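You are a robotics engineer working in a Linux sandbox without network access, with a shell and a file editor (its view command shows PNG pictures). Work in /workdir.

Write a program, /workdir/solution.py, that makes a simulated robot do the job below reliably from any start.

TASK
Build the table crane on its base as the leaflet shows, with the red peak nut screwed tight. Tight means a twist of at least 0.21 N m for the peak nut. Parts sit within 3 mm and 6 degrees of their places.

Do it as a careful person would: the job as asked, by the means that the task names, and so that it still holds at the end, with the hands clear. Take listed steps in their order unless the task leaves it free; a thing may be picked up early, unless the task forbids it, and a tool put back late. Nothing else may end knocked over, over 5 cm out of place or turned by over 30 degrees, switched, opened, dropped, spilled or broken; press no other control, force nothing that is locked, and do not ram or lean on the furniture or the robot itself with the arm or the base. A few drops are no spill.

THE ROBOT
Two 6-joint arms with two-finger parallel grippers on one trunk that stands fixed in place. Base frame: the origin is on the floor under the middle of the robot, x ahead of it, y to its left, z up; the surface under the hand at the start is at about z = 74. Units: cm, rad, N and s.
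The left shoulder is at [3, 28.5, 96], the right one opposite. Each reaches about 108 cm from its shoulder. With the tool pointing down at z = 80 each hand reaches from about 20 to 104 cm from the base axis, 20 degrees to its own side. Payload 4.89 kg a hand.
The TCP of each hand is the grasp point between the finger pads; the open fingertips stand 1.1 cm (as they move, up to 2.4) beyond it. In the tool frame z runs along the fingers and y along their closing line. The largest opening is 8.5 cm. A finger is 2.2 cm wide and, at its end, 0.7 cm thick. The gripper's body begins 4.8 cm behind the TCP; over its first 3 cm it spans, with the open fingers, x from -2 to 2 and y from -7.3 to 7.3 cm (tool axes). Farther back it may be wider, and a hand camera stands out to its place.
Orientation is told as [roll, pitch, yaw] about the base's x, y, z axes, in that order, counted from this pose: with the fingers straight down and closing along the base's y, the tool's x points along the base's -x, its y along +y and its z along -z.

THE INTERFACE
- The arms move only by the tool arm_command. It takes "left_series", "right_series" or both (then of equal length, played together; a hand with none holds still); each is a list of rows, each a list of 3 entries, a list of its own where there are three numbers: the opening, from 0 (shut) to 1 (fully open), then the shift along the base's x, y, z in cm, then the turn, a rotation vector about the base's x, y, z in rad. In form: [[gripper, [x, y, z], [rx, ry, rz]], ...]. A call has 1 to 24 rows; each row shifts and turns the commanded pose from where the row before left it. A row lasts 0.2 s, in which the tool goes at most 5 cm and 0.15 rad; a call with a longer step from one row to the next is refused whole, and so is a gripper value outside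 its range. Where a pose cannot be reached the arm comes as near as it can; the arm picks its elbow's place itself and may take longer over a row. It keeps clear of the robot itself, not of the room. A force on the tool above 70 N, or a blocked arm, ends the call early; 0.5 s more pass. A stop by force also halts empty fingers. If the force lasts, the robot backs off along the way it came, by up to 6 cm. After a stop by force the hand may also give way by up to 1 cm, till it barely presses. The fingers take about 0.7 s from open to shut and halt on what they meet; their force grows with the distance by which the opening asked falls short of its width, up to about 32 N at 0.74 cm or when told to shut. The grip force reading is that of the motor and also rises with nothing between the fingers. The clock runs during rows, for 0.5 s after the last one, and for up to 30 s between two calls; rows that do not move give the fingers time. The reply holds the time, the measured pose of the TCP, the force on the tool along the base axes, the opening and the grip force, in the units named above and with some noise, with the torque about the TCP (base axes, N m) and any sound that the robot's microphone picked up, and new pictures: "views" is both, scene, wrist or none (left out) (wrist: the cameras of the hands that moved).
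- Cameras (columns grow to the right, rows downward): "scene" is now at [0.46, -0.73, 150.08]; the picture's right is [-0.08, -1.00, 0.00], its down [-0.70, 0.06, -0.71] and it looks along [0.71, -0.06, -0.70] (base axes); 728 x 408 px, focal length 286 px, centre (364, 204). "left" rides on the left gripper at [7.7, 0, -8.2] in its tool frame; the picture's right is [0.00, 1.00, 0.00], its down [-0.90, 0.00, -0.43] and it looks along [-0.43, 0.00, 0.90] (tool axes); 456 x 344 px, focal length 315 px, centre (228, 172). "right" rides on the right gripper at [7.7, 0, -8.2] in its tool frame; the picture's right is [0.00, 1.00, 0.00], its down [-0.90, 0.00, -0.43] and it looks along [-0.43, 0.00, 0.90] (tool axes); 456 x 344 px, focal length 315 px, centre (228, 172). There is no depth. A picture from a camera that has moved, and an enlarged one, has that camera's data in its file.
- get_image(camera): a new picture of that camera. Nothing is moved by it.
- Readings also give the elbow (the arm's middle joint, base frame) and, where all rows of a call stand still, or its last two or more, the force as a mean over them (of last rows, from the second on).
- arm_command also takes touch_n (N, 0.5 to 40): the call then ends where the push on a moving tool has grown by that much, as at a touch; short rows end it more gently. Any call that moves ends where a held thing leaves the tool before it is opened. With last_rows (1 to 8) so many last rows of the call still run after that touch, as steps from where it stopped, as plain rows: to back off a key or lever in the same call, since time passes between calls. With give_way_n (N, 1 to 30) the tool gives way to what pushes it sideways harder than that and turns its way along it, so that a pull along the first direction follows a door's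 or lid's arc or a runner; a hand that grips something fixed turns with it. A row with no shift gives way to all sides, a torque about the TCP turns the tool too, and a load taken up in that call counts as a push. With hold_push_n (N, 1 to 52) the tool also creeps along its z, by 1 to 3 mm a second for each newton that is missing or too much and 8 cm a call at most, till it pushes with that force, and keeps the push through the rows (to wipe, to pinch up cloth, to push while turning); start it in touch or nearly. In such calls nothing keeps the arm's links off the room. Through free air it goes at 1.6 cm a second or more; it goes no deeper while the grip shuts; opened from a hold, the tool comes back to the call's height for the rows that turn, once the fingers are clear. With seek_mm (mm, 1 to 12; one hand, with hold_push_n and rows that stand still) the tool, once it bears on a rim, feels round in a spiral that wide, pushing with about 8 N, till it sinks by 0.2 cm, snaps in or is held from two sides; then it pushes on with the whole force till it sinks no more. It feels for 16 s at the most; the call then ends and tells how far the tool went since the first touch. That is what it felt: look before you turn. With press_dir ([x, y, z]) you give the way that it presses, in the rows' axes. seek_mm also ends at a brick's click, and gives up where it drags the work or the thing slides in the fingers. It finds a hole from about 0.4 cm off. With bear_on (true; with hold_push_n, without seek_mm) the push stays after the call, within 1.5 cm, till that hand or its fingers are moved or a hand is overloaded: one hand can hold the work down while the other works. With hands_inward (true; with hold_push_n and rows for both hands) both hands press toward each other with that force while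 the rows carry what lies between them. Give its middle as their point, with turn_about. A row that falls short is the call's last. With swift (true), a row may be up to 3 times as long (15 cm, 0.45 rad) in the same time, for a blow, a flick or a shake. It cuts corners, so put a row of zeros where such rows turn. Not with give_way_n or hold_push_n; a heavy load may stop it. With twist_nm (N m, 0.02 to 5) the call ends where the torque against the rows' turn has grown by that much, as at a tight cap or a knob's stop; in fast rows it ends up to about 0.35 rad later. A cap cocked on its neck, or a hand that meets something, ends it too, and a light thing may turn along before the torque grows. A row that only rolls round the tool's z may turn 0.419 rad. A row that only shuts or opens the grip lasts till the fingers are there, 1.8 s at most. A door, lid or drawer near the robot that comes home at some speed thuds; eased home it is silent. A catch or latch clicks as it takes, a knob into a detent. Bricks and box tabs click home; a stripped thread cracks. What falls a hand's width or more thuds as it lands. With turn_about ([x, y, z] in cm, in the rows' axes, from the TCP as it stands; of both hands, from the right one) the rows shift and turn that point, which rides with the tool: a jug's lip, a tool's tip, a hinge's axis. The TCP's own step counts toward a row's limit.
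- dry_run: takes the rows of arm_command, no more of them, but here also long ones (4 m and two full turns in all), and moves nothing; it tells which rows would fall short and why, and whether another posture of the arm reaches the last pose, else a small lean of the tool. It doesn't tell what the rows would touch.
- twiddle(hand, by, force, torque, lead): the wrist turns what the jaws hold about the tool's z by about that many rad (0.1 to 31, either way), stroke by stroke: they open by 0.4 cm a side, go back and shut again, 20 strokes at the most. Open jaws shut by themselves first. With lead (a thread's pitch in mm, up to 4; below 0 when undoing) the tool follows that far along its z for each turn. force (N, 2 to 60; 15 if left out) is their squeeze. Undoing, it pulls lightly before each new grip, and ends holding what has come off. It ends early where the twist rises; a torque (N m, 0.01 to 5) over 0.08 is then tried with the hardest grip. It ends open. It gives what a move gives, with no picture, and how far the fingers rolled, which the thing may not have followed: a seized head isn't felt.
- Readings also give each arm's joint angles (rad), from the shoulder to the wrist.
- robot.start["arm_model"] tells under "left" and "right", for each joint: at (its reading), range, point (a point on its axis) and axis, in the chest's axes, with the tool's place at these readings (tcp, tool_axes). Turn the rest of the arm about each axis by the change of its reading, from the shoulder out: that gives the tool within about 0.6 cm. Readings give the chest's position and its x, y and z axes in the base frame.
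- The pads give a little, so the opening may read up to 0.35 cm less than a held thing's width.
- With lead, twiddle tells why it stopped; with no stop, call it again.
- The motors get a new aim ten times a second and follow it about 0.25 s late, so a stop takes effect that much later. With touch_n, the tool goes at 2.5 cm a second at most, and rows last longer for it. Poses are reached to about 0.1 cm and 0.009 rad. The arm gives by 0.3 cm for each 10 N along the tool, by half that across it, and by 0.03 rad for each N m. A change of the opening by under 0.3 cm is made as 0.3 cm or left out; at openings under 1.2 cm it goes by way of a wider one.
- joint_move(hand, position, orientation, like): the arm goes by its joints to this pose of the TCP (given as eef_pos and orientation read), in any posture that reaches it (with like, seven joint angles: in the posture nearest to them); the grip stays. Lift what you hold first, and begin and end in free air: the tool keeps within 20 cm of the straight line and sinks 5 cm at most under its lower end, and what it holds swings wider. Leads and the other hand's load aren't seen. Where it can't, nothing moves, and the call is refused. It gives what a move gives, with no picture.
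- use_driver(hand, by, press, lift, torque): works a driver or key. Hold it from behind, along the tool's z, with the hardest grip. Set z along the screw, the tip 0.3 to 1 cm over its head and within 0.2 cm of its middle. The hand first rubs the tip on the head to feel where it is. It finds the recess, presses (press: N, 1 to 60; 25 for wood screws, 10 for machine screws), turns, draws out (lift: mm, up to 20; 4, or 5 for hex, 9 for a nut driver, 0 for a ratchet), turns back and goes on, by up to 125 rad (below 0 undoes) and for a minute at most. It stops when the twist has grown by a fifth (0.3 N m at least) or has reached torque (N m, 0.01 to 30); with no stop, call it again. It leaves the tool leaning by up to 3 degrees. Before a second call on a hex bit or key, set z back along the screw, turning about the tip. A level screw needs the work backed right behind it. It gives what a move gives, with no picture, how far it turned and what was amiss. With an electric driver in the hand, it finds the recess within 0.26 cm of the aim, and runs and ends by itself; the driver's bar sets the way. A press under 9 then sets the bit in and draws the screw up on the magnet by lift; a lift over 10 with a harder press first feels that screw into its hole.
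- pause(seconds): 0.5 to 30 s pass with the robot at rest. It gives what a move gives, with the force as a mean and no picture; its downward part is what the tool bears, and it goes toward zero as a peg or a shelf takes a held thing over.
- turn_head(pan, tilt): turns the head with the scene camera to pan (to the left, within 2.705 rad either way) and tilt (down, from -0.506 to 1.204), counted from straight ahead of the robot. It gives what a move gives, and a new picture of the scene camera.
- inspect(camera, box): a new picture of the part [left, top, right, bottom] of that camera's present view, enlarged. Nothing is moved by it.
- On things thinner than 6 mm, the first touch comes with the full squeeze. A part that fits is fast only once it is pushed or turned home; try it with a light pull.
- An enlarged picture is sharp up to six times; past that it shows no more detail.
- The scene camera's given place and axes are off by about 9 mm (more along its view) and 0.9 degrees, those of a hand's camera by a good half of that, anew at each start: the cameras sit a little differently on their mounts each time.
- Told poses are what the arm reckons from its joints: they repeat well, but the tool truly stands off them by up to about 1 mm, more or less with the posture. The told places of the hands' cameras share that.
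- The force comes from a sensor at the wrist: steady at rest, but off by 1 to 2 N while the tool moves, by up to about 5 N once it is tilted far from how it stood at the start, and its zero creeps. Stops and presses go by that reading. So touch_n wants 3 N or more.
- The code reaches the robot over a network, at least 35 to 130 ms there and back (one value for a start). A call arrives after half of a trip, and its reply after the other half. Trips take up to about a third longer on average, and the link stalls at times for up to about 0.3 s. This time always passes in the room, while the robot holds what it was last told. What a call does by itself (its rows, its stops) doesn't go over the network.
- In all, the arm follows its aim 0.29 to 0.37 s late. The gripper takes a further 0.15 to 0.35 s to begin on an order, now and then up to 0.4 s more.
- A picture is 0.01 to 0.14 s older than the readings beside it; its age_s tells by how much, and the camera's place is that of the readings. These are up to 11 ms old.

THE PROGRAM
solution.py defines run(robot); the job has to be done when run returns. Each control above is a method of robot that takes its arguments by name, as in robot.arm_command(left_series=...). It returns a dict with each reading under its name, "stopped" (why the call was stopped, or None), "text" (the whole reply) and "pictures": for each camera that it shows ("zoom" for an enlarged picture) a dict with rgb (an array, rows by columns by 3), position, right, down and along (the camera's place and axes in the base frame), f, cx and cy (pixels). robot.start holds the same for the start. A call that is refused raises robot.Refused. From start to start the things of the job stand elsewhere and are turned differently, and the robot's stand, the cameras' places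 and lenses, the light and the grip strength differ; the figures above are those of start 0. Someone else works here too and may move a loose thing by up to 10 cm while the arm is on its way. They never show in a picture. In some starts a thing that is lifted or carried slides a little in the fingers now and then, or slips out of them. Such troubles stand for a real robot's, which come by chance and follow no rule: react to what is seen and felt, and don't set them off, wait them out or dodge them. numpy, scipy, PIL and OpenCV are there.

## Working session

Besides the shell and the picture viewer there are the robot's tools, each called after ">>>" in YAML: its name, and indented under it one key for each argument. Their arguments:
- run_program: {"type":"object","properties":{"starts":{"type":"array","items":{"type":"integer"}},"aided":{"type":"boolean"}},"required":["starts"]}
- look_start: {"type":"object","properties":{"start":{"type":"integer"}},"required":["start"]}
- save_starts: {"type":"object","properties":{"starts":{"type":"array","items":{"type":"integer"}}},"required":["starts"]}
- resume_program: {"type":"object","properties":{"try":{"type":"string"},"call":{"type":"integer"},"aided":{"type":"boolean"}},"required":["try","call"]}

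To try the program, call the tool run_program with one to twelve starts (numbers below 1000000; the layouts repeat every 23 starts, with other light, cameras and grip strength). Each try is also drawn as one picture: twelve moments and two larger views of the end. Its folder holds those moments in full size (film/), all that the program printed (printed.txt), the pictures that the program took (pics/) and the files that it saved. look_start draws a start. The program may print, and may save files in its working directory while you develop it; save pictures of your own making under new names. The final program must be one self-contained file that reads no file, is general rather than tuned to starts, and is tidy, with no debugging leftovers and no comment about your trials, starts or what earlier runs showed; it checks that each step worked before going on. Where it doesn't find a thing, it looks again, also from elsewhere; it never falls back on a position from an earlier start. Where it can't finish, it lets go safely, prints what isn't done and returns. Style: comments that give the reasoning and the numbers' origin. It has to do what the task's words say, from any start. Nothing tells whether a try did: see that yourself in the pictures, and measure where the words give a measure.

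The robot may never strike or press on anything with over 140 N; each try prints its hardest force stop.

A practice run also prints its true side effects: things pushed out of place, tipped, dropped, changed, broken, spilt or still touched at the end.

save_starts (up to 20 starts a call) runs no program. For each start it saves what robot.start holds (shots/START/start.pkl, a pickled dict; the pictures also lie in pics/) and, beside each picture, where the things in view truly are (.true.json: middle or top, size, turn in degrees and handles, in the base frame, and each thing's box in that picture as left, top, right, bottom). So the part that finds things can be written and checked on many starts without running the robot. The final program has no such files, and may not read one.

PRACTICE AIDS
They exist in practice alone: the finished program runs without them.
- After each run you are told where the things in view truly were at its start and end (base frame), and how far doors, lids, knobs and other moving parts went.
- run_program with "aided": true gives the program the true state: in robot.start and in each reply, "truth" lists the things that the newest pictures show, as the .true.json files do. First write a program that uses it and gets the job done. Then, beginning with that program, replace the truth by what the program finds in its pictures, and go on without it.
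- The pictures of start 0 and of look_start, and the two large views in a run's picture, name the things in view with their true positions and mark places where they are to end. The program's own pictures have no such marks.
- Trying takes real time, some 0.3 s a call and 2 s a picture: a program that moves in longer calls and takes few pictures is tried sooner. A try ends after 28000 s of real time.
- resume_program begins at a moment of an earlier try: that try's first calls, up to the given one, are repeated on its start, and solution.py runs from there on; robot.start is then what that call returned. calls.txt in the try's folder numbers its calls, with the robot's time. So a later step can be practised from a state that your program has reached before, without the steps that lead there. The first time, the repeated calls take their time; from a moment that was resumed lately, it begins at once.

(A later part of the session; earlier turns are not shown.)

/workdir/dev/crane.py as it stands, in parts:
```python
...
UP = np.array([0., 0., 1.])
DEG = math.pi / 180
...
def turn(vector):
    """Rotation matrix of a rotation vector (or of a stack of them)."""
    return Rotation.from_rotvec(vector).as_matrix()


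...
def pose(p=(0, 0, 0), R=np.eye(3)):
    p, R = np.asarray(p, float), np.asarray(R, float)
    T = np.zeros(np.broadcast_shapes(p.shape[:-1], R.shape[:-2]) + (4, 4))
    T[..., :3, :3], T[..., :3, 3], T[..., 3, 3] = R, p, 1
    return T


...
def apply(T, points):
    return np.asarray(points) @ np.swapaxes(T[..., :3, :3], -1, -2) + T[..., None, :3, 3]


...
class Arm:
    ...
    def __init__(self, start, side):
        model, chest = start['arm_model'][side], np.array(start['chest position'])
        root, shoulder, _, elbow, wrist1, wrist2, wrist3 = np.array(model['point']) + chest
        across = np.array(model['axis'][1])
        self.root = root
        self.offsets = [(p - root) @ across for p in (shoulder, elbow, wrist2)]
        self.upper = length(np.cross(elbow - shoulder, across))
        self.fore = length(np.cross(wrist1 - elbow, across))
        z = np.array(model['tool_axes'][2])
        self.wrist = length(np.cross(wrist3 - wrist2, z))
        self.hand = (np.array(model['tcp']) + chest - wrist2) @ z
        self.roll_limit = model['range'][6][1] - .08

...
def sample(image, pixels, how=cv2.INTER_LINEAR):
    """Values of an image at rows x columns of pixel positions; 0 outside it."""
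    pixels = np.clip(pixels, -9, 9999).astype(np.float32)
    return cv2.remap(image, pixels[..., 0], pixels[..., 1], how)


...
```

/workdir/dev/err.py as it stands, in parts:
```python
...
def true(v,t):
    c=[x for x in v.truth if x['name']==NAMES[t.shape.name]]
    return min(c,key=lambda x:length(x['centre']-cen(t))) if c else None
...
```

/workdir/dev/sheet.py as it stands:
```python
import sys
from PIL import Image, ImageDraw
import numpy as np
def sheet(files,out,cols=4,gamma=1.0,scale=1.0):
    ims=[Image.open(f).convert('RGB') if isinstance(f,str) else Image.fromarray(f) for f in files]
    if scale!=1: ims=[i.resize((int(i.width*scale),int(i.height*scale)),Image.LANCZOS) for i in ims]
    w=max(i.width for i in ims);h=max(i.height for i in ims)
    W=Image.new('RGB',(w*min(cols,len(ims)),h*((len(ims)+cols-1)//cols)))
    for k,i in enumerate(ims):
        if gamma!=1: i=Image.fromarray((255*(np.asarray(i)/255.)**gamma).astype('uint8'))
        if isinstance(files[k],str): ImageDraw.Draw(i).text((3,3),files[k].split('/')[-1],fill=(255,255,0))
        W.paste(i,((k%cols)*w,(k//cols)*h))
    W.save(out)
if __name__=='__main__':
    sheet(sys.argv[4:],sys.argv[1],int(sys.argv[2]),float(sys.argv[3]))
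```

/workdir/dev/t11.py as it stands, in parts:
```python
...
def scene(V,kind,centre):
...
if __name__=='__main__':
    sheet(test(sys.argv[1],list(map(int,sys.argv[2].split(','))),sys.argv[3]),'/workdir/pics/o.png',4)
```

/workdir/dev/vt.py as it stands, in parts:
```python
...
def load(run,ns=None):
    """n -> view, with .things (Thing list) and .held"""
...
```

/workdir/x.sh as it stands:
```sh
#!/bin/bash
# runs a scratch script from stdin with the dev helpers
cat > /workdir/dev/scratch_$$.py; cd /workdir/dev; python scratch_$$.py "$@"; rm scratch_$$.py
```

View /workdir/pics/lf.png

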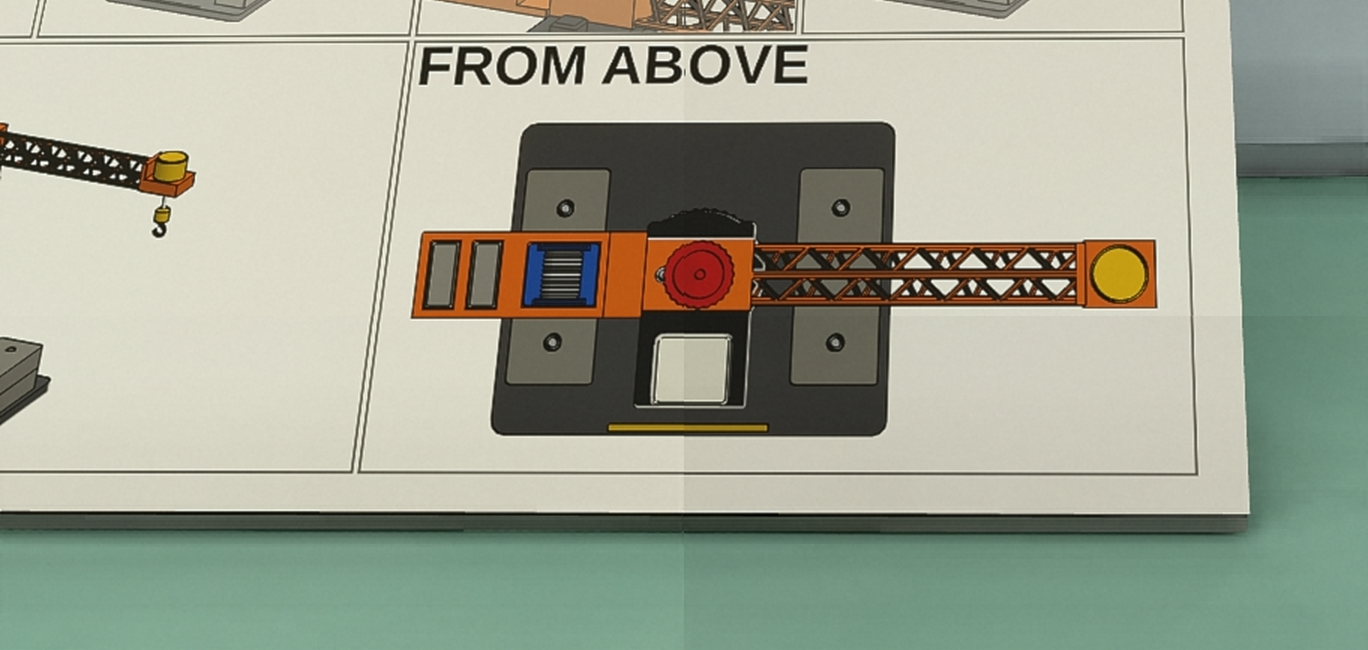

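```bash
cd /workdir && ./x.sh <<'EOF'
from vt import *
import glob,json,re
ims=[]
for d in sorted(glob.glob('/workdir/runs/02[023]_*')):
    st=int(d.split('start')[1]); lay=st%23
    t=json.load(open(glob.glob('/workdir/shots/%d/pics/*scene.true.json'%lay)[0]))
    t=t if isinstance(t,list) else next(v for v in t.values() if isinstance(v,list))
    lf=[x for x in t if 'leaflet' in x['name']][0]
    yaw=(lf['yaw']+90)*DEG; c=np.array(lf.get('centre',lf.get('middle')))
    T=pose(c,turn(yaw*UP)@turn([0,16*DEG,0]))
    u,v=np.meshgrid(np.linspace(-2,-22,240),np.linspace(-3,-15,144))
    P=apply(T,np.dstack([0*u-.0,u,v]).reshape(-1,3)).reshape(u.shape+(3,))
    best=(-1,None)
    for f in sorted(glob.glob(d+'/pics/*_left.json')+glob.glob(d+'/pics/*_right.json')):
        if 'true' in f: continue
        j=json.load(open(f)); A=np.array([j['right'],j['down'],j['along']]); L=(P-j['position'])@A.T
        if L[...,2].min()<5: continue
        px=np.array([j['cx'],j['cy']])+j['f']*L[...,:2]/L[...,2:]
        ok=(px[...,0]>0)&(px[...,0]<456)&(px[...,1]>0)&(px[...,1]<344)&~((px[...,1]>235)&((px[...,0]<125)|(px[...,0]>340)))
        if ok.mean()<.5: continue
        area=cv2.contourArea(px[[0,0,-1,-1],[0,-1,-1,0]].astype(np.float32))
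        im=sample(cv2.imread(f[:-4]+'png'),px)
        s=ok.mean()**4*area**.3*((im.min(2)>100).mean())**2
        if s>best[0]: best=(s,im)
    im=best[1] if best[1] is not None else np.zeros((144,240,3),'uint8')
    cv2.putText(im,str(lay),(2,14),0,.5,(255,0,255),1); ims.append(im)
while len(ims)%5: ims.append(0*ims[0])
cv2.imwrite('/workdir/pics/o.png',np.vstack([np.hstack(ims[i:i+5]) for i in range(0,len(ims),5)]))
print(len(ims))
EOF
```

```text
Traceback (most recent call last):
  File "/workdir/dev/scratch_10015.py", line 8, in <module>
    lf=[x for x in t if 'leaflet' in x['name']][0]
       ~~~~~~~~~~~~~~~~~~~~~~~~~~~~~~~~~~~~~~~~^^^
IndexError: list index out of range
```

```bash
cd /workdir && ls && wc -l solution.py && cmp solution.py keep/solution_023.py && echo same && ls runs 2>/dev/null | tail; df -h . | tail -1; free -m
```

```text
build.sh
dev
keep
pics
runs
shots
solution.py
src
src_017
start0
tr.py
x.sh
2627 solution.py
same
mock_10_2
mock_10_4
mock_14_2
mock_1_1
mock_2_2
mock_3_1
mock_4_0
mock_7_1
mock_9_2
mock_9_3
/dev/vda        252G  5.5G   76G   7% /
               total        used        free      shared  buff/cache   available
Mem:            3984         357        3558          13         300        3627
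Swap:              0           0           0
```

>>> run_program:
  starts: [30,32,35,37,38,39,40]

```text
start 30: the program ran to its end; ended at 910 s after 359 calls; force stops 0; side effects: none; picture: runs/024_start30/film.png
truly, at the start (base frame, cm): crane base middle [78.5, -7.5, 75.9], turned -90.0 degrees; ballast slab middle [65.2, -2.8, 74.8], turned -38.0 degrees; ballast slab middle [79.9, 9.0, 74.8], turned -137.0 degrees; ballast slab middle [82.8, 23.8, 74.8], turned 102.0 degrees; ballast slab middle [68.4, 8.4, 74.8], turned -19.0 degrees; mast section middle [63.6, -47.7, 77.3], turned -106.0 degrees; mast section middle [92.2, -38.9, 77.3], turned 99.0 degrees; mast section middle [84.7, -22.0, 77.3], turned -37.0 degrees; slewing deck middle [67.7, -28.5, 76.7], turned 86.0 degrees; crane jib middle [93.0, -5.8, 75.1], turned 94.0 degrees; crane cab middle [78.8, -53.3, 75.5], turned -105.0 degrees; counterweight middle [76.1, 30.3, 75.5], turned 24.0 degrees; counterweight middle [94.0, 16.5, 75.5], turned -79.0 degrees; crane winch middle [85.0, 30.9, 75.5], turned -141.0 degrees; hook block middle [68.6, -12.1, 74.9], turned -41.0 degrees; peak nut middle [67.5, -20.7, 75.3], turned -146.0 degrees
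truly, at the end (base frame, cm): crane base middle [78.5, -7.5, 75.9], turned -90.0 degrees; ballast slab middle [78.5, -13.3, 75.8], turned -90.0 degrees; ballast slab middle [78.5, -1.7, 77.4], turned -90.0 degrees; ballast slab middle [78.5, -1.7, 75.8], turned 90.0 degrees; ballast slab middle [78.5, -13.3, 77.4], turned -90.0 degrees; mast section middle [78.5, -7.5, 78.9], turned -91.0 degrees; mast section middle [78.5, -7.5, 84.3], turned 90.0 degrees; mast section middle [78.5, -7.5, 89.7], turned 1.0 degrees; slewing deck middle [77.2, -7.5, 94.5], turned -89.0 degrees; crane jib middle [78.5, -11.1, 95.2], turned -90.0 degrees; crane cab middle [74.6, -7.5, 95.6], turned -89.0 degrees; counterweight middle [78.6, 1.5, 96.0], turned -90.0 degrees; counterweight middle [78.5, 3.3, 96.0], turned -90.0 degrees; crane winch middle [78.5, -1.8, 96.0], turned 89.0 degrees; hook block middle [78.5, -25.0, 93.4], turned -168.0 degrees; peak nut middle [78.5, -7.5, 98.5], turned -166.0 degrees
Step 3: the slab has left the fingers.
Step 11: the winch has left the fingers.
The crane is built and its nut is tight.

start 32: the program ran to its end; ended at 958 s after 378 calls; force stops 0; side effects: none; picture: runs/024_start32/film.png
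truly, at the start (base frame, cm): crane base middle [71.0, 4.7, 75.9], turned 107.0 degrees; ballast slab middle [91.7, 25.8, 74.8], turned 78.0 degrees; ballast slab middle [70.2, 39.6, 74.8], turned 170.0 degrees; ballast slab middle [65.9, 21.4, 74.8], turned -14.0 degrees; ballast slab middle [86.0, -0.8, 74.8], turned 169.0 degrees; mast section middle [64.3, -34.7, 77.3], turned 100.0 degrees; mast section middle [65.2, -21.3, 77.3], turned 12.0 degrees; mast section middle [78.6, -45.3, 77.3], turned 10.0 degrees; slewing deck middle [95.8, -29.5, 76.7], turned -107.0 degrees; crane jib middle [96.3, 0.8, 75.1], turned -86.0 degrees; crane cab middle [71.7, -25.6, 75.5], turned 93.0 degrees; counterweight middle [63.0, 46.6, 75.5], turned -94.0 degrees; counterweight middle [72.2, 20.3, 75.5], turned -11.0 degrees; crane winch middle [67.1, 29.8, 75.5], turned 40.0 degrees; hook block middle [73.7, -15.5, 74.9], turned -154.0 degrees; peak nut middle [98.8, -19.5, 75.3], turned -137.0 degrees
truly, at the end (base frame, cm): crane base middle [71.0, 4.7, 75.9], turned 107.0 degrees; ballast slab middle [69.3, 10.2, 75.8], turned 107.0 degrees; ballast slab middle [69.3, 10.2, 77.4], turned 107.0 degrees; ballast slab middle [72.8, -0.8, 75.8], turned -73.0 degrees; ballast slab middle [72.8, -0.8, 77.4], turned 107.0 degrees; mast section middle [71.1, 4.7, 84.3], turned 107.0 degrees; mast section middle [71.0, 4.7, 78.9], turned 17.0 degrees; mast section middle [71.1, 4.7, 89.7], turned 18.0 degrees; slewing deck middle [72.4, 5.1, 94.5], turned 108.0 degrees; crane jib middle [70.0, 8.1, 95.2], turned 107.0 degrees; crane cab middle [74.8, 5.9, 95.6], turned -72.0 degrees; counterweight middle [74.3, -5.7, 96.0], turned 107.0 degrees; counterweight middle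 [73.8, -3.9, 96.0], turned 108.0 degrees; crane winch middle [72.8, -0.8, 96.0], turned -73.0 degrees; hook block middle [65.9, 21.3, 93.4], turned 6.0 degrees; peak nut middle [71.1, 4.6, 98.5], turned 23.0 degrees
Step 3: the slab is not as wide between the fingers as it should be.
The crane is built and its nut is tight.

start 35: the program ran to its end; ended at 875 s after 338 calls; force stops 0; side effects: none; picture: runs/024_start35/film.png
truly, at the start (base frame, cm): crane base middle [76.8, 4.2, 75.9], turned -87.0 degrees; ballast slab middle [66.0, 40.9, 74.8], turned 118.0 degrees; ballast slab middle [63.3, 21.3, 74.8], turned 135.0 degrees; ballast slab middle [89.7, 32.7, 74.8], turned 40.0 degrees; ballast slab middle [63.1, 9.5, 74.8], turned 144.0 degrees; mast section middle [63.5, -7.4, 77.3], turned -129.0 degrees; mast section middle [71.8, -35.5, 77.3], turned 58.0 degrees; mast section middle [87.1, -15.8, 77.3], turned -134.0 degrees; slewing deck middle [69.7, -47.2, 76.7], turned 2.0 degrees; crane jib middle [90.9, 9.7, 75.1], turned 95.0 degrees; crane cab middle [74.3, -20.4, 75.5], turned -115.0 degrees; counterweight middle [73.4, 26.2, 75.5], turned -8.0 degrees; counterweight middle [72.1, 32.2, 75.5], turned -16.0 degrees; crane winch middle [79.8, 35.3, 75.5], turned 28.0 degrees; hook block middle [63.6, 0.3, 74.9], turned 91.0 degrees; peak nut middle [81.8, -34.6, 75.3], turned 42.0 degrees
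truly, at the end (base frame, cm): crane base middle [76.8, 4.2, 75.9], turned -87.0 degrees; ballast slab middle [76.5, 10.0, 75.8], turned 93.0 degrees; ballast slab middle [77.0, -1.6, 75.8], turned 93.0 degrees; ballast slab middle [76.5, 9.9, 77.4], turned 93.0 degrees; ballast slab middle [77.0, -1.6, 77.4], turned 93.0 degrees; mast section middle [76.7, 4.2, 78.9], turned -88.0 degrees; mast section middle [76.7, 4.2, 84.3], turned 91.0 degrees; mast section middle [76.7, 4.2, 89.7], turned -179.0 degrees; slewing deck middle [75.4, 4.2, 94.5], turned -89.0 degrees; crane jib middle [76.9, 0.6, 95.2], turned -87.0 degrees; crane cab middle [72.9, 4.2, 95.6], turned -89.0 degrees; counterweight middle [76.4, 13.2, 96.0], turned -87.0 degrees; counterweight middle [76.2, 15.0, 96.0], turned -87.0 degrees; crane winch middle [76.5, 9.9, 96.0], turned -87.0 degrees; hook block middle [77.6, -13.3, 93.4], turned -166.0 degrees; peak nut middle [76.7, 4.2, 98.5], turned -124.0 degrees
The crane is built and its nut is tight.

start 37: the program ran to its end; ended at 912 s after 383 calls; force stops 0; side effects: none; picture: runs/024_start37/film.png
truly, at the start (base frame, cm): crane base middle [79.9, 10.7, 75.9], turned 178.0 degrees; ballast slab middle [78.1, 43.3, 74.8], turned -130.0 degrees; ballast slab middle [74.2, 23.5, 74.8], turned 54.0 degrees; ballast slab middle [89.6, 39.0, 74.8], turned -43.0 degrees; ballast slab middle [73.8, 31.3, 74.8], turned -88.0 degrees; mast section middle [87.3, -6.2, 77.3], turned -12.0 degrees; mast section middle [91.3, -28.4, 77.3], turned 175.0 degrees; mast section middle [79.7, -31.4, 77.3], turned -180.0 degrees; slewing deck middle [73.7, -14.5, 76.7], turned -48.0 degrees; crane jib middle [99.1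, 8.0, 75.1], turned 93.0 degrees; crane cab middle [98.1, -17.4, 75.5], turned 39.0 degrees; counterweight middle [66.2, 26.7, 75.5], turned 146.0 degrees; counterweight middle [85.0, 23.6, 75.5], turned -40.0 degrees; crane winch middle [68.2, 45.8, 75.5], turned -153.0 degrees; hook block middle [64.0, 4.2, 74.9], turned -42.0 degrees; peak nut middle [67.2, -30.4, 75.3], turned 158.0 degrees
truly, at the end (base frame, cm): crane base middle [79.9, 10.7, 75.9], turned 178.0 degrees; ballast slab middle [85.7, 10.5, 77.4], turned 178.0 degrees; ballast slab middle [85.7, 10.4, 75.8], turned -3.0 degrees; ballast slab middle [74.1, 10.9, 77.4], turned 178.0 degrees; ballast slab middle [74.1, 10.9, 75.8], turned 178.0 degrees; mast section middle [79.9, 10.7, 89.7], turned -2.0 degrees; mast section middle [79.9, 10.7, 84.3], turned 177.0 degrees; mast section middle [79.9, 10.7, 78.9], turned 177.0 degrees; slewing deck middle [80.0, 12.0, 94.5], turned 178.0 degrees; crane jib middle [76.4, 10.9, 95.2], turned 177.0 degrees; crane cab middle [80.1, 14.6, 95.6], turned -1.0 degrees; counterweight middle [90.6, 10.2, 96.0], turned 177.0 degrees; counterweight middle [88.9, 10.3, 96.0], turned -3.0 degrees; crane winch middle [85.6, 10.4, 96.0], turned 177.0 degrees; hook block middle [62.5, 11.5, 93.4], turned 76.0 degrees; peak nut middle [79.9, 10.7, 98.5], turned -27.0 degrees
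The crane is built and its nut is tight.

start 38: the program ran to its end; ended at 905 s after 344 calls; force stops 0; side effects: none; picture: runs/024_start38/film.png
truly, at the start (base frame, cm): crane base middle [79.2, 4.8, 75.9], turned -83.0 degrees; ballast slab middle [85.4, 49.2, 74.8], turned 144.0 degrees; ballast slab middle [90.4, 30.9, 74.8], turned 90.0 degrees; ballast slab middle [78.5, 22.8, 74.8], turned 79.0 degrees; ballast slab middle [64.9, 39.9, 74.8], turned -129.0 degrees; mast section middle [66.0, 8.6, 77.3], turned 82.0 degrees; mast section middle [65.0, -26.4, 77.3], turned -49.0 degrees; mast section middle [76.2, -8.0, 77.3], turned 178.0 degrees; slewing deck middle [84.3, -35.0, 76.7], turned -153.0 degrees; crane jib middle [94.6, 1.5, 75.1], turned -74.0 degrees; crane cab middle [74.6, -19.0, 75.5], turned 101.0 degrees; counterweight middle [93.3, 22.7, 75.5], turned 137.0 degrees; counterweight middle [78.0, 32.1, 75.5], turned 30.0 degrees; crane winch middle [64.7, 29.6, 75.5], turned 10.0 degrees; hook block middle [63.4, -8.0, 74.9], turned -41.0 degrees; peak nut middle [84.1, -10.2, 75.3], turned 64.0 degrees
truly, at the end (base frame, cm): crane base middle [79.2, 4.8, 75.9], turned -83.0 degrees; ballast slab middle [79.9, -0.9, 77.4], turned 97.0 degrees; ballast slab middle [79.9, -0.9, 75.8], turned 97.0 degrees; ballast slab middle [78.5, 10.6, 75.8], turned 97.0 degrees; ballast slab middle [78.5, 10.6, 77.4], turned -83.0 degrees; mast section middle [79.2, 4.8, 84.3], turned 96.0 degrees; mast section middle [79.2, 4.8, 89.7], turned -82.0 degrees; mast section middle [79.2, 4.8, 78.9], turned -174.0 degrees; slewing deck middle [77.8, 4.6, 94.5], turned -82.0 degrees; crane jib middle [79.6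, 1.3, 95.2], turned -83.0 degrees; crane cab middle [75.3, 4.3, 95.6], turned 98.0 degrees; counterweight middle [77.9, 15.6, 96.0], turned 97.0 degrees; counterweight middle [78.1, 13.7, 96.0], turned -83.0 degrees; crane winch middle [78.5, 10.5, 96.0], turned -83.0 degrees; hook block middle [81.3, -12.5, 93.4], turned 15.0 degrees; peak nut middle [79.2, 4.8, 98.5], turned -138.0 degrees
The crane is built and its nut is tight.

start 39: the program ran to its end; ended at 1011 s after 408 calls; force stops 0; side effects: none; picture: runs/024_start39/film.png
truly, at the start (base frame, cm): crane base middle [76.3, 1.5, 75.9], turned 7.0 degrees; ballast slab middle [69.1, 39.3, 74.8], turned -161.0 degrees; ballast slab middle [77.0, 41.7, 74.8], turned -12.0 degrees; ballast slab middle [91.3, 16.5, 74.8], turned -22.0 degrees; ballast slab middle [73.2, 27.9, 74.8], turned 77.0 degrees; mast section middle [83.8, -33.1, 77.3], turned 89.0 degrees; mast section middle [66.9, -37.1, 77.3], turned -85.0 degrees; mast section middle [84.0, -39.5, 77.3], turned -1.0 degrees; slewing deck middle [68.4, -15.6, 76.7], turned -71.0 degrees; crane jib middle [92.0, -23.4, 75.1], turned -91.0 degrees; crane cab middle [72.6, -40.4, 75.5], turned 74.0 degrees; counterweight middle [82.0, 29.6, 75.5], turned -157.0 degrees; counterweight middle [74.7, 18.3, 75.5], turned -53.0 degrees; crane winch middle [66.4, 14.0, 75.5], turned -97.0 degrees; hook block middle [81.8, -19.6, 74.9], turned -38.0 degrees; peak nut middle [68.0, -25.4, 75.3], turned 157.0 degrees
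truly, at the end (base frame, cm): crane base middle [76.3, 1.5, 75.9], turned 7.0 degrees; ballast slab middle [70.5, 0.8, 77.4], turned -173.0 degrees; ballast slab middle [70.6, 0.7, 75.8], turned -173.0 degrees; ballast slab middle [82.1, 2.2, 77.4], turned -173.0 degrees; ballast slab middle [82.1, 2.2, 75.8], turned 7.0 degrees; mast section middle [76.3, 1.5, 89.7], turned 96.0 degrees; mast section middle [76.3, 1.5, 78.9], turned -84.0 degrees; mast section middle [76.3, 1.5, 84.3], turned 96.0 degrees; slewing deck middle [76.5, 0.1, 94.5], turned 7.0 degrees; crane jib middle [79.8, 1.9, 95.2], turned 7.0 degrees; crane cab middle [76.8, -2.4, 95.6], turned -174.0 degrees; counterweight middle [67.4, 0.4, 96.0], turned -173.0 degrees; counterweight middle [65.6, 0.1, 96.0], turned -173.0 degrees; crane winch middle [70.6, 0.7, 96.0], turned -173.0 degrees; hook block middle [93.6, 3.5, 93.4], turned 108.0 degrees; peak nut middle [76.3, 1.4, 98.5], turned -51.0 degrees
Step 8: the deck is no longer where it was.
Step 14: it is not clear how the counterweight sits in the fingers.
Step 15: it is not clear how the counterweight sits in the fingers.
The crane is built and its nut is tight.

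start 40: the program ran to its end; ended at 1086 s after 440 calls; force stops 0; side effects: none; picture: runs/024_start40/film.png
truly, at the start (base frame, cm): crane base middle [69.5, -9.5, 75.9], turned 0.0 degrees; ballast slab middle [75.3, 26.0, 74.8], turned -75.0 degrees; ballast slab middle [64.1, 26.2, 74.8], turned -161.0 degrees; ballast slab middle [89.2, 24.5, 74.8], turned -118.0 degrees; ballast slab middle [94.7, 11.8, 74.8], turned 162.0 degrees; mast section middle [74.4, -34.7, 77.3], turned 163.0 degrees; mast section middle [77.1, -45.7, 77.3], turned 8.0 degrees; mast section middle [70.5, -43.0, 77.3], turned -95.0 degrees; slewing deck middle [64.0, -30.0, 76.7], turned -139.0 degrees; crane jib middle [94.1, -12.4, 75.1], turned -90.0 degrees; crane cab middle [84.2, -14.3, 75.5], turned 5.0 degrees; counterweight middle [75.1, 1.9, 75.5], turned 27.0 degrees; counterweight middle [73.4, 8.3, 75.5], turned -170.0 degrees; crane winch middle [69.2, 6.4, 75.5], turned -114.0 degrees; peak nut middle [76.1, -26.3, 75.3], turned 38.0 degrees
truly, at the end (base frame, cm): crane base middle [69.5, -9.5, 75.9], turned 0.0 degrees; ballast slab middle [75.3, -9.5, 75.8], turned 180.0 degrees; ballast slab middle [75.3, -9.5, 77.4], turned 180.0 degrees; ballast slab middle [63.7, -9.5, 75.8], turned -180.0 degrees; ballast slab middle [63.7, -9.5, 77.4], turned 0.0 degrees; mast section middle [69.5, -9.5, 84.3], turned 178.0 degrees; mast section middle [69.5, -9.5, 89.7], turned -1.0 degrees; mast section middle [69.5, -9.5, 78.9], turned -91.0 degrees; slewing deck middle [69.5, -10.8, 94.5], turned -1.0 degrees; crane jib middle [73.1, -9.5, 95.2], turned 0.0 degrees; crane cab middle [69.5, -13.4, 95.6], turned -1.0 degrees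; counterweight middle [58.8, -9.4, 96.0], turned 180.0 degrees; counterweight middle [60.5, -9.4, 96.0], turned 179.0 degrees; crane winch middle [63.8, -9.4, 96.0], turned 179.0 degrees; hook block middle [87.0, -9.6, 93.4], turned 79.0 degrees; peak nut middle [69.5, -9.5, 98.5], turned 78.0 degrees
Step 4: the slab has left the fingers.
Step 7: the mast has left the fingers.
Step 9: the jib has left the fingers.
Step 14: it is not clear how the counterweight sits in the fingers.
Step 15: it is not clear how the counterweight sits in the fingers.
The crane is built and its nut is tight.
```

View /workdir/runs/024_start40/film.png

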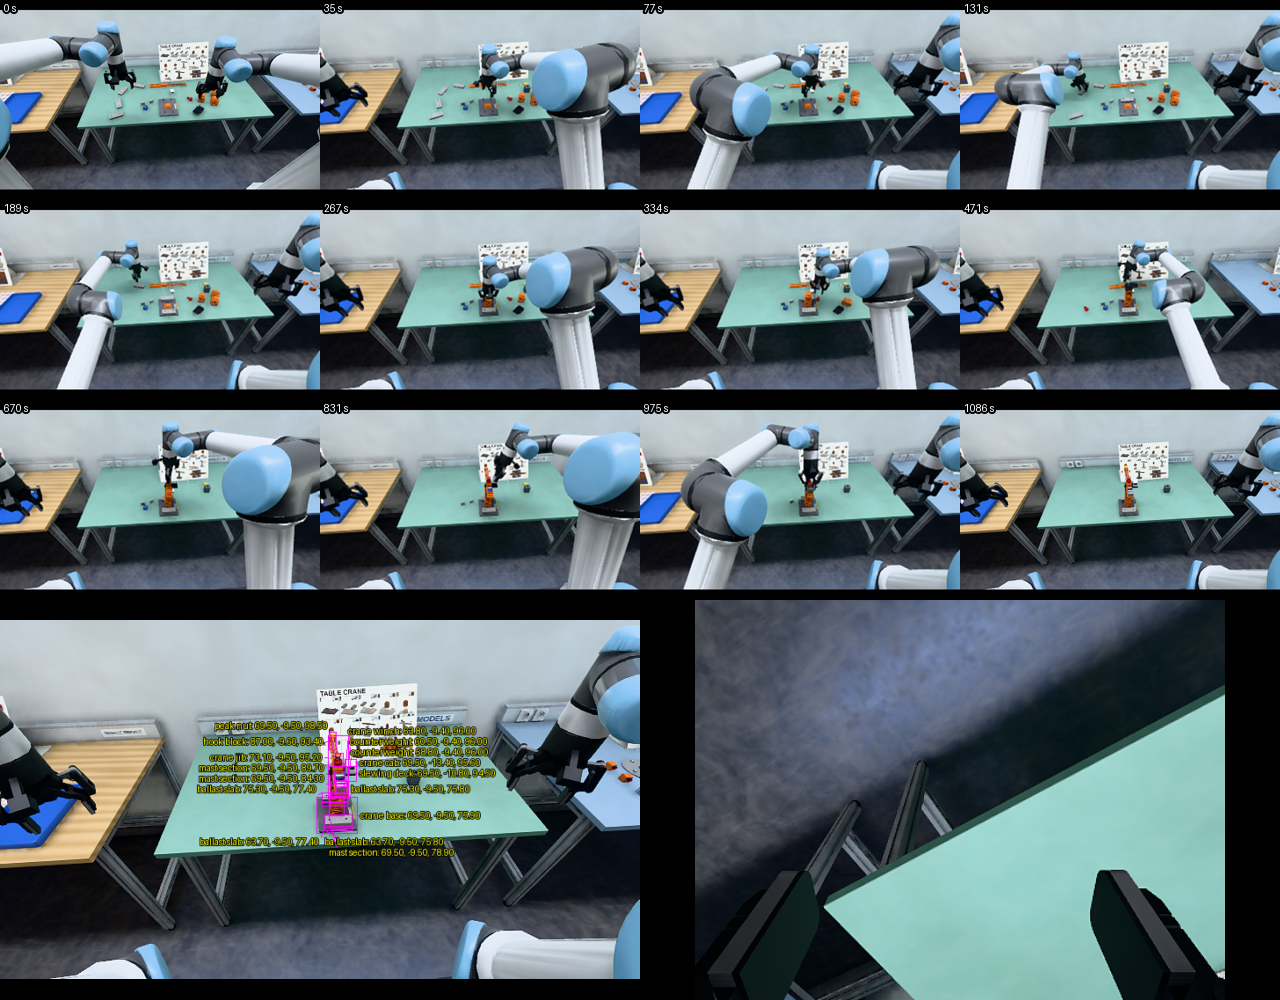

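```bash
cd /workdir && ls runs/024_start40 && cat runs/024_start40/printed.txt && grep -n -i "twiddle" runs/024_start40/calls.txt | head; tail -5 runs/024_start40/calls.txt | cut -c1-400
```

```text
calls.txt
film
film.png
pics
printed.txt
solution.py
Step 4: the slab has left the fingers.
Step 7: the mast has left the fingers.
Step 9: the jib has left the fingers.
Step 14: it is not clear how the counterweight sits in the fingers.
Step 15: it is not clear how the counterweight sits in the fingers.
The crane is built and its nut is tight.
240:240 593.4 s twiddle
243:243 627.5 s twiddle
246:246 670.0 s twiddle
249:249 711.1 s twiddle
252:252 738.6 s twiddle
436 1077.3 s arm_command
437 1077.3 s get_image
438 1079.9 s arm_command
439 1080.0 s get_image
440 1085.8 s arm_command
```

```bash
cd /workdir; ls shots | tr '\n' ' '; ls shots/0/pics; python - <<'E'
import json
d=json.load(open('/workdir/shots/0/pics/000_scene.true.json'))
print(type(d))
for t in (d if isinstance(d,list) else d.get('things',d)): print(str(t)[:260])
E
```

```text
0 1 10 11 12 13 14 15 16 17 18 19 2 3 4 5 6 7 8 9 000_left.json
000_left.png
000_left.true.json
000_right.json
000_right.png
000_right.true.json
000_scene.json
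000_scene.png
000_scene.true.json
<class 'dict'>
{'name': 'crane base', 'centre': [71.7, -7.0, 75.9], 'size': [16.0, 13.0, 3.8], 'yaw': -32.0, 'tilt': 0, 'foot_top_z': [74.0, 77.8], 'box': [335, 189, 386, 230]}
{'name': 'ballast slab', 'centre': [76.1, 21.4, 74.8], 'size': [3.6, 9.0, 1.6], 'yaw': -87.0, 'tilt': 0, 'foot_top_z': [74.0, 75.6], 'box': [276, 195, 288, 216]}
{'name': 'ballast slab', 'centre': [91.1, 38.9, 74.8], 'size': [3.6, 9.0, 1.6], 'yaw': -142.0, 'tilt': 0, 'foot_top_z': [74.0, 75.6], 'box': [227, 173, 253, 190]}
{'name': 'ballast slab', 'centre': [84.6, 10.0, 74.8], 'size': [3.6, 9.0, 1.6], 'yaw': 160.0, 'tilt': 0, 'foot_top_z': [74.0, 75.6], 'box': [301, 181, 327, 194]}
{'name': 'ballast slab', 'centre': [79.3, 35.0, 74.8], 'size': [3.6, 9.0, 1.6], 'yaw': -56.0, 'tilt': 0, 'foot_top_z': [74.0, 75.6], 'box': [235, 192, 255, 212]}
{'name': 'mast section', 'centre': [63.5, -26.7, 77.3], 'size': [4.4, 4.4, 6.6], 'yaw': 41.0, 'tilt': 0, 'foot_top_z': [74.0, 80.6], 'box': [412, 205, 432, 229]}
{'name': 'mast section', 'centre': [72.3, -49.2, 77.3], 'size': [4.4, 4.4, 6.6], 'yaw': 93.0, 'tilt': 0, 'foot_top_z': [74.0, 80.6], 'box': [467, 184, 487, 204]}
{'name': 'mast section', 'centre': [72.2, -37.6, 77.3], 'size': [4.4, 4.4, 6.6], 'yaw': 93.0, 'tilt': 0, 'foot_top_z': [74.0, 80.6], 'box': [437, 186, 455, 207]}
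{'name': 'slewing deck', 'centre': [93.6, -32.5, 76.7], 'size': [5.4, 8.1, 5.5], 'yaw': 175.0, 'tilt': 0, 'foot_top_z': [74.0, 79.5], 'box': [407, 159, 423, 169]}
{'name': 'crane jib', 'centre': [95.3, -7.3, 75.1], 'size': [30.8, 3.6, 2.2], 'yaw': -91.0, 'tilt': 0, 'foot_top_z': [74.0, 76.2], 'box': [319, 161, 394, 173]}
{'name': 'crane cab', 'centre': [85.0, -43.3, 75.5], 'size': [3.0, 2.8, 3.0], 'yaw': -146.0, 'tilt': 0, 'foot_top_z': [74.0, 77.0], 'box': [444, 170, 455, 182]}
{'name': 'counterweight', 'centre': [68.9, 37.3, 75.5], 'size': [1.2, 2.8, 3.0], 'yaw': 163.0, 'tilt': 0, 'foot_top_z': [74.0, 77.0], 'box': [225, 218, 237, 227]}
{'name': 'counterweight', 'centre': [66.9, 9.3, 75.5], 'size': [1.2, 2.8, 3.0], 'yaw': -44.0, 'tilt': 0, 'foot_top_z': [74.0, 77.0], 'box': [310, 215, 319, 226]}
{'name': 'crane winch', 'centre': [62.9, 19.5, 75.5], 'size': [3.0, 2.6, 3.0], 'yaw': -180.0, 'tilt': 0, 'foot_top_z': [74.0, 77.0], 'box': [278, 226, 288, 239]}
{'name': 'hook block', 'centre': [87.4, -20.0, 74.9], 'size': [2.4, 2.4, 6.6], 'yaw': -170.0, 'tilt': 80, 'foot_top_z': [72.9, 76.8], 'box': [381, 174, 398, 180]}
{'name': 'peak nut', 'centre': [81.5, -23.5, 75.3], 'size': [2.8, 2.8, 4.4], 'yaw': 10.0, 'tilt': 100, 'foot_top_z': [73.5, 77.0], 'box': [398, 181, 407, 191]}
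```

```bash
cd /workdir && grep -n "leaflet" solution.py | head -40; ls runs/024_start40/pics | head -12; ls runs/024_start40/pics | wc -l; grep -n "inspect" runs/024_start40/calls.txt | head -20
```

```text
336:    leaflet = Shape('leaflet', 1, 'any').body(block(-1, 30, 1.5, 22.5), (1.5, 0), drawn=0).finish((1.5, 0, 15), -UP)
337:    return {s.name: s for s in (leaflet, base, mast, jib, deck, stand, slab, cab, winch, nut, hook, weight)}
499:# The leaflet's order.  The base is part 0; its x runs along the jib, its FRONT stripe is at -y.
1775:def find_leaflet(sights, z):
1776:    """The pose of the leaflet's foot, or None: the nearest straight edge of white that is far longer than any grey part."""
1921:        self.place_leaflet(views)
1943:        self.place_leaflet(views)
1950:    def place_leaflet(self, views):
1952:        T = find_leaflet([Sight(view, []) for view in views], world.table)
1954:            world.things = world.others(*world.all('leaflet')) + [Thing(world.kit['leaflet'], T)]
2100:        """The cells in front of the leaflet where a part may show.  It may overhang the edge, but the floor could pass for a grey one."""
2103:        for leaflet in world.all('leaflet'):
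2104:            area &= np.abs(apply(inverse(leaflet.pose), at_height(CELLS, world.table)) - [20, 0, 0])[..., :2].max(2) > 20
000_left.json
000_left.png
000_right.json
000_right.png
000_scene.json
000_scene.png
004_left.json
004_left.png
006_left.json
006_left.png
008_left.json
008_left.png
308
```

```bash
cd /workdir && sed -n 1,140p solution.py
```

```text
"""Builds the table crane.

The hand cameras find the parts by fitting measured models of them to the
pictures.  A planner picks hand, grip and way for each part, and sets a part
down for a new grip where one grip can't serve both ends.  Each part is looked
at before it is taken, in the hand above its place, and again once it is there.

Units are cm, rad and N.  A pose is a 4 x 4 matrix in the robot's base frame.
"""
import collections
import copy
import functools
import itertools
import math

import cv2
import numpy as np
from scipy.optimize import least_squares
from scipy.spatial import ConvexHull
from scipy.spatial.transform import Rotation

UP = np.array([0., 0., 1.])
DEG = math.pi / 180


class Trouble(Exception):
    """A step went wrong; the text says how."""
    weight = 3    # how much of the patience with one step it uses up


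class Changed(Trouble):
    """Something isn't where the plan has it."""
    weight = 1


class Dropped(Changed):
    def __init__(self, thing):
        super().__init__('the %s has left the fingers' % thing.shape.name)
        self.thing = thing


class Stuck(Trouble):
    """Trying again is unlikely to help."""
    weight = 15


def first(pair):
    return pair[0]


# ------------------------------------------------------------ rigid motions

def unit(v):
    v = np.asarray(v, float)
    return v / np.maximum(np.linalg.norm(v, axis=-1, keepdims=True), 1e-12)


def length(v):
    return float(np.linalg.norm(v))


def turn(vector):
    """Rotation matrix of a rotation vector (or of a stack of them)."""
    return Rotation.from_rotvec(vector).as_matrix()


def turn_vector(R):
    return Rotation.from_matrix(R).as_rotvec()


def pose(p=(0, 0, 0), R=np.eye(3)):
    p, R = np.asarray(p, float), np.asarray(R, float)
    T = np.zeros(np.broadcast_shapes(p.shape[:-1], R.shape[:-2]) + (4, 4))
    T[..., :3, :3], T[..., :3, 3], T[..., 3, 3] = R, p, 1
    return T


def spin(angle):
    """Pose (or stack of poses) turned about z."""
    return pose(R=turn(np.multiply.outer(angle, UP)))


def inverse(T):
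    R = np.swapaxes(T[..., :3, :3], -1, -2)
    return pose(-(R @ T[..., :3, 3:])[..., 0], R)


def apply(T, points):
    return np.asarray(points) @ np.swapaxes(T[..., :3, :3], -1, -2) + T[..., None, :3, 3]


def shifted(T, d):
    return pose(T[..., :3, 3] + d, T[..., :3, :3])


def turned_about(T, point, R):
    return pose(point) @ pose(R=R) @ pose(-np.asarray(point)) @ T


def apart(A, B):
    """Distance and angle between two poses."""
    return length(A[:3, 3] - B[:3, 3]), length(turn_vector(A[:3, :3].T @ B[:3, :3]))


def lean(T):
    """Angle between a pose's z axis and the vertical."""
    return np.arccos(np.clip(T[..., 2, 2], -1, 1))


def swing(a, b):
    """The least rotation that takes the unit vector a to b."""
    axis = np.cross(a, b)
    if length(axis) < 1e-9:
        axis = np.cross(a, [.6, .8, 0])
    return turn(unit(axis) * math.acos(np.clip(np.dot(a, b), -1, 1)))


# ------------------------------------------------------------------ the kit

def outline(a, b, r, z):
    """Corners of a rectangle with half sides a, b and corner radius r, at height z."""
    if r >= max(a, b):
        t = (np.arange(24) + .5) * math.pi / 12
        xy = r * np.c_[np.cos(t), np.sin(t)]
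    else:
        xy = []
        for k, (sx, sy) in enumerate([(1, 1), (-1, 1), (-1, -1), (1, -1)]):
            t = (k + np.linspace(0, 1, 4 if r else 1)) * math.pi / 2
            xy.append(np.c_[sx * (a - r) + r * np.cos(t), sy * (b - r) + r * np.sin(t)])
        xy = np.vstack(xy)
    return np.c_[xy, np.full(len(xy), float(z))]


def block(z0, z1, a, b, r=0.):
    return [(z0, a, b, r), (z1, a, b, r)]


def lathe(*rings):
    return [(z, r, r, r) for z, r in rings]
```

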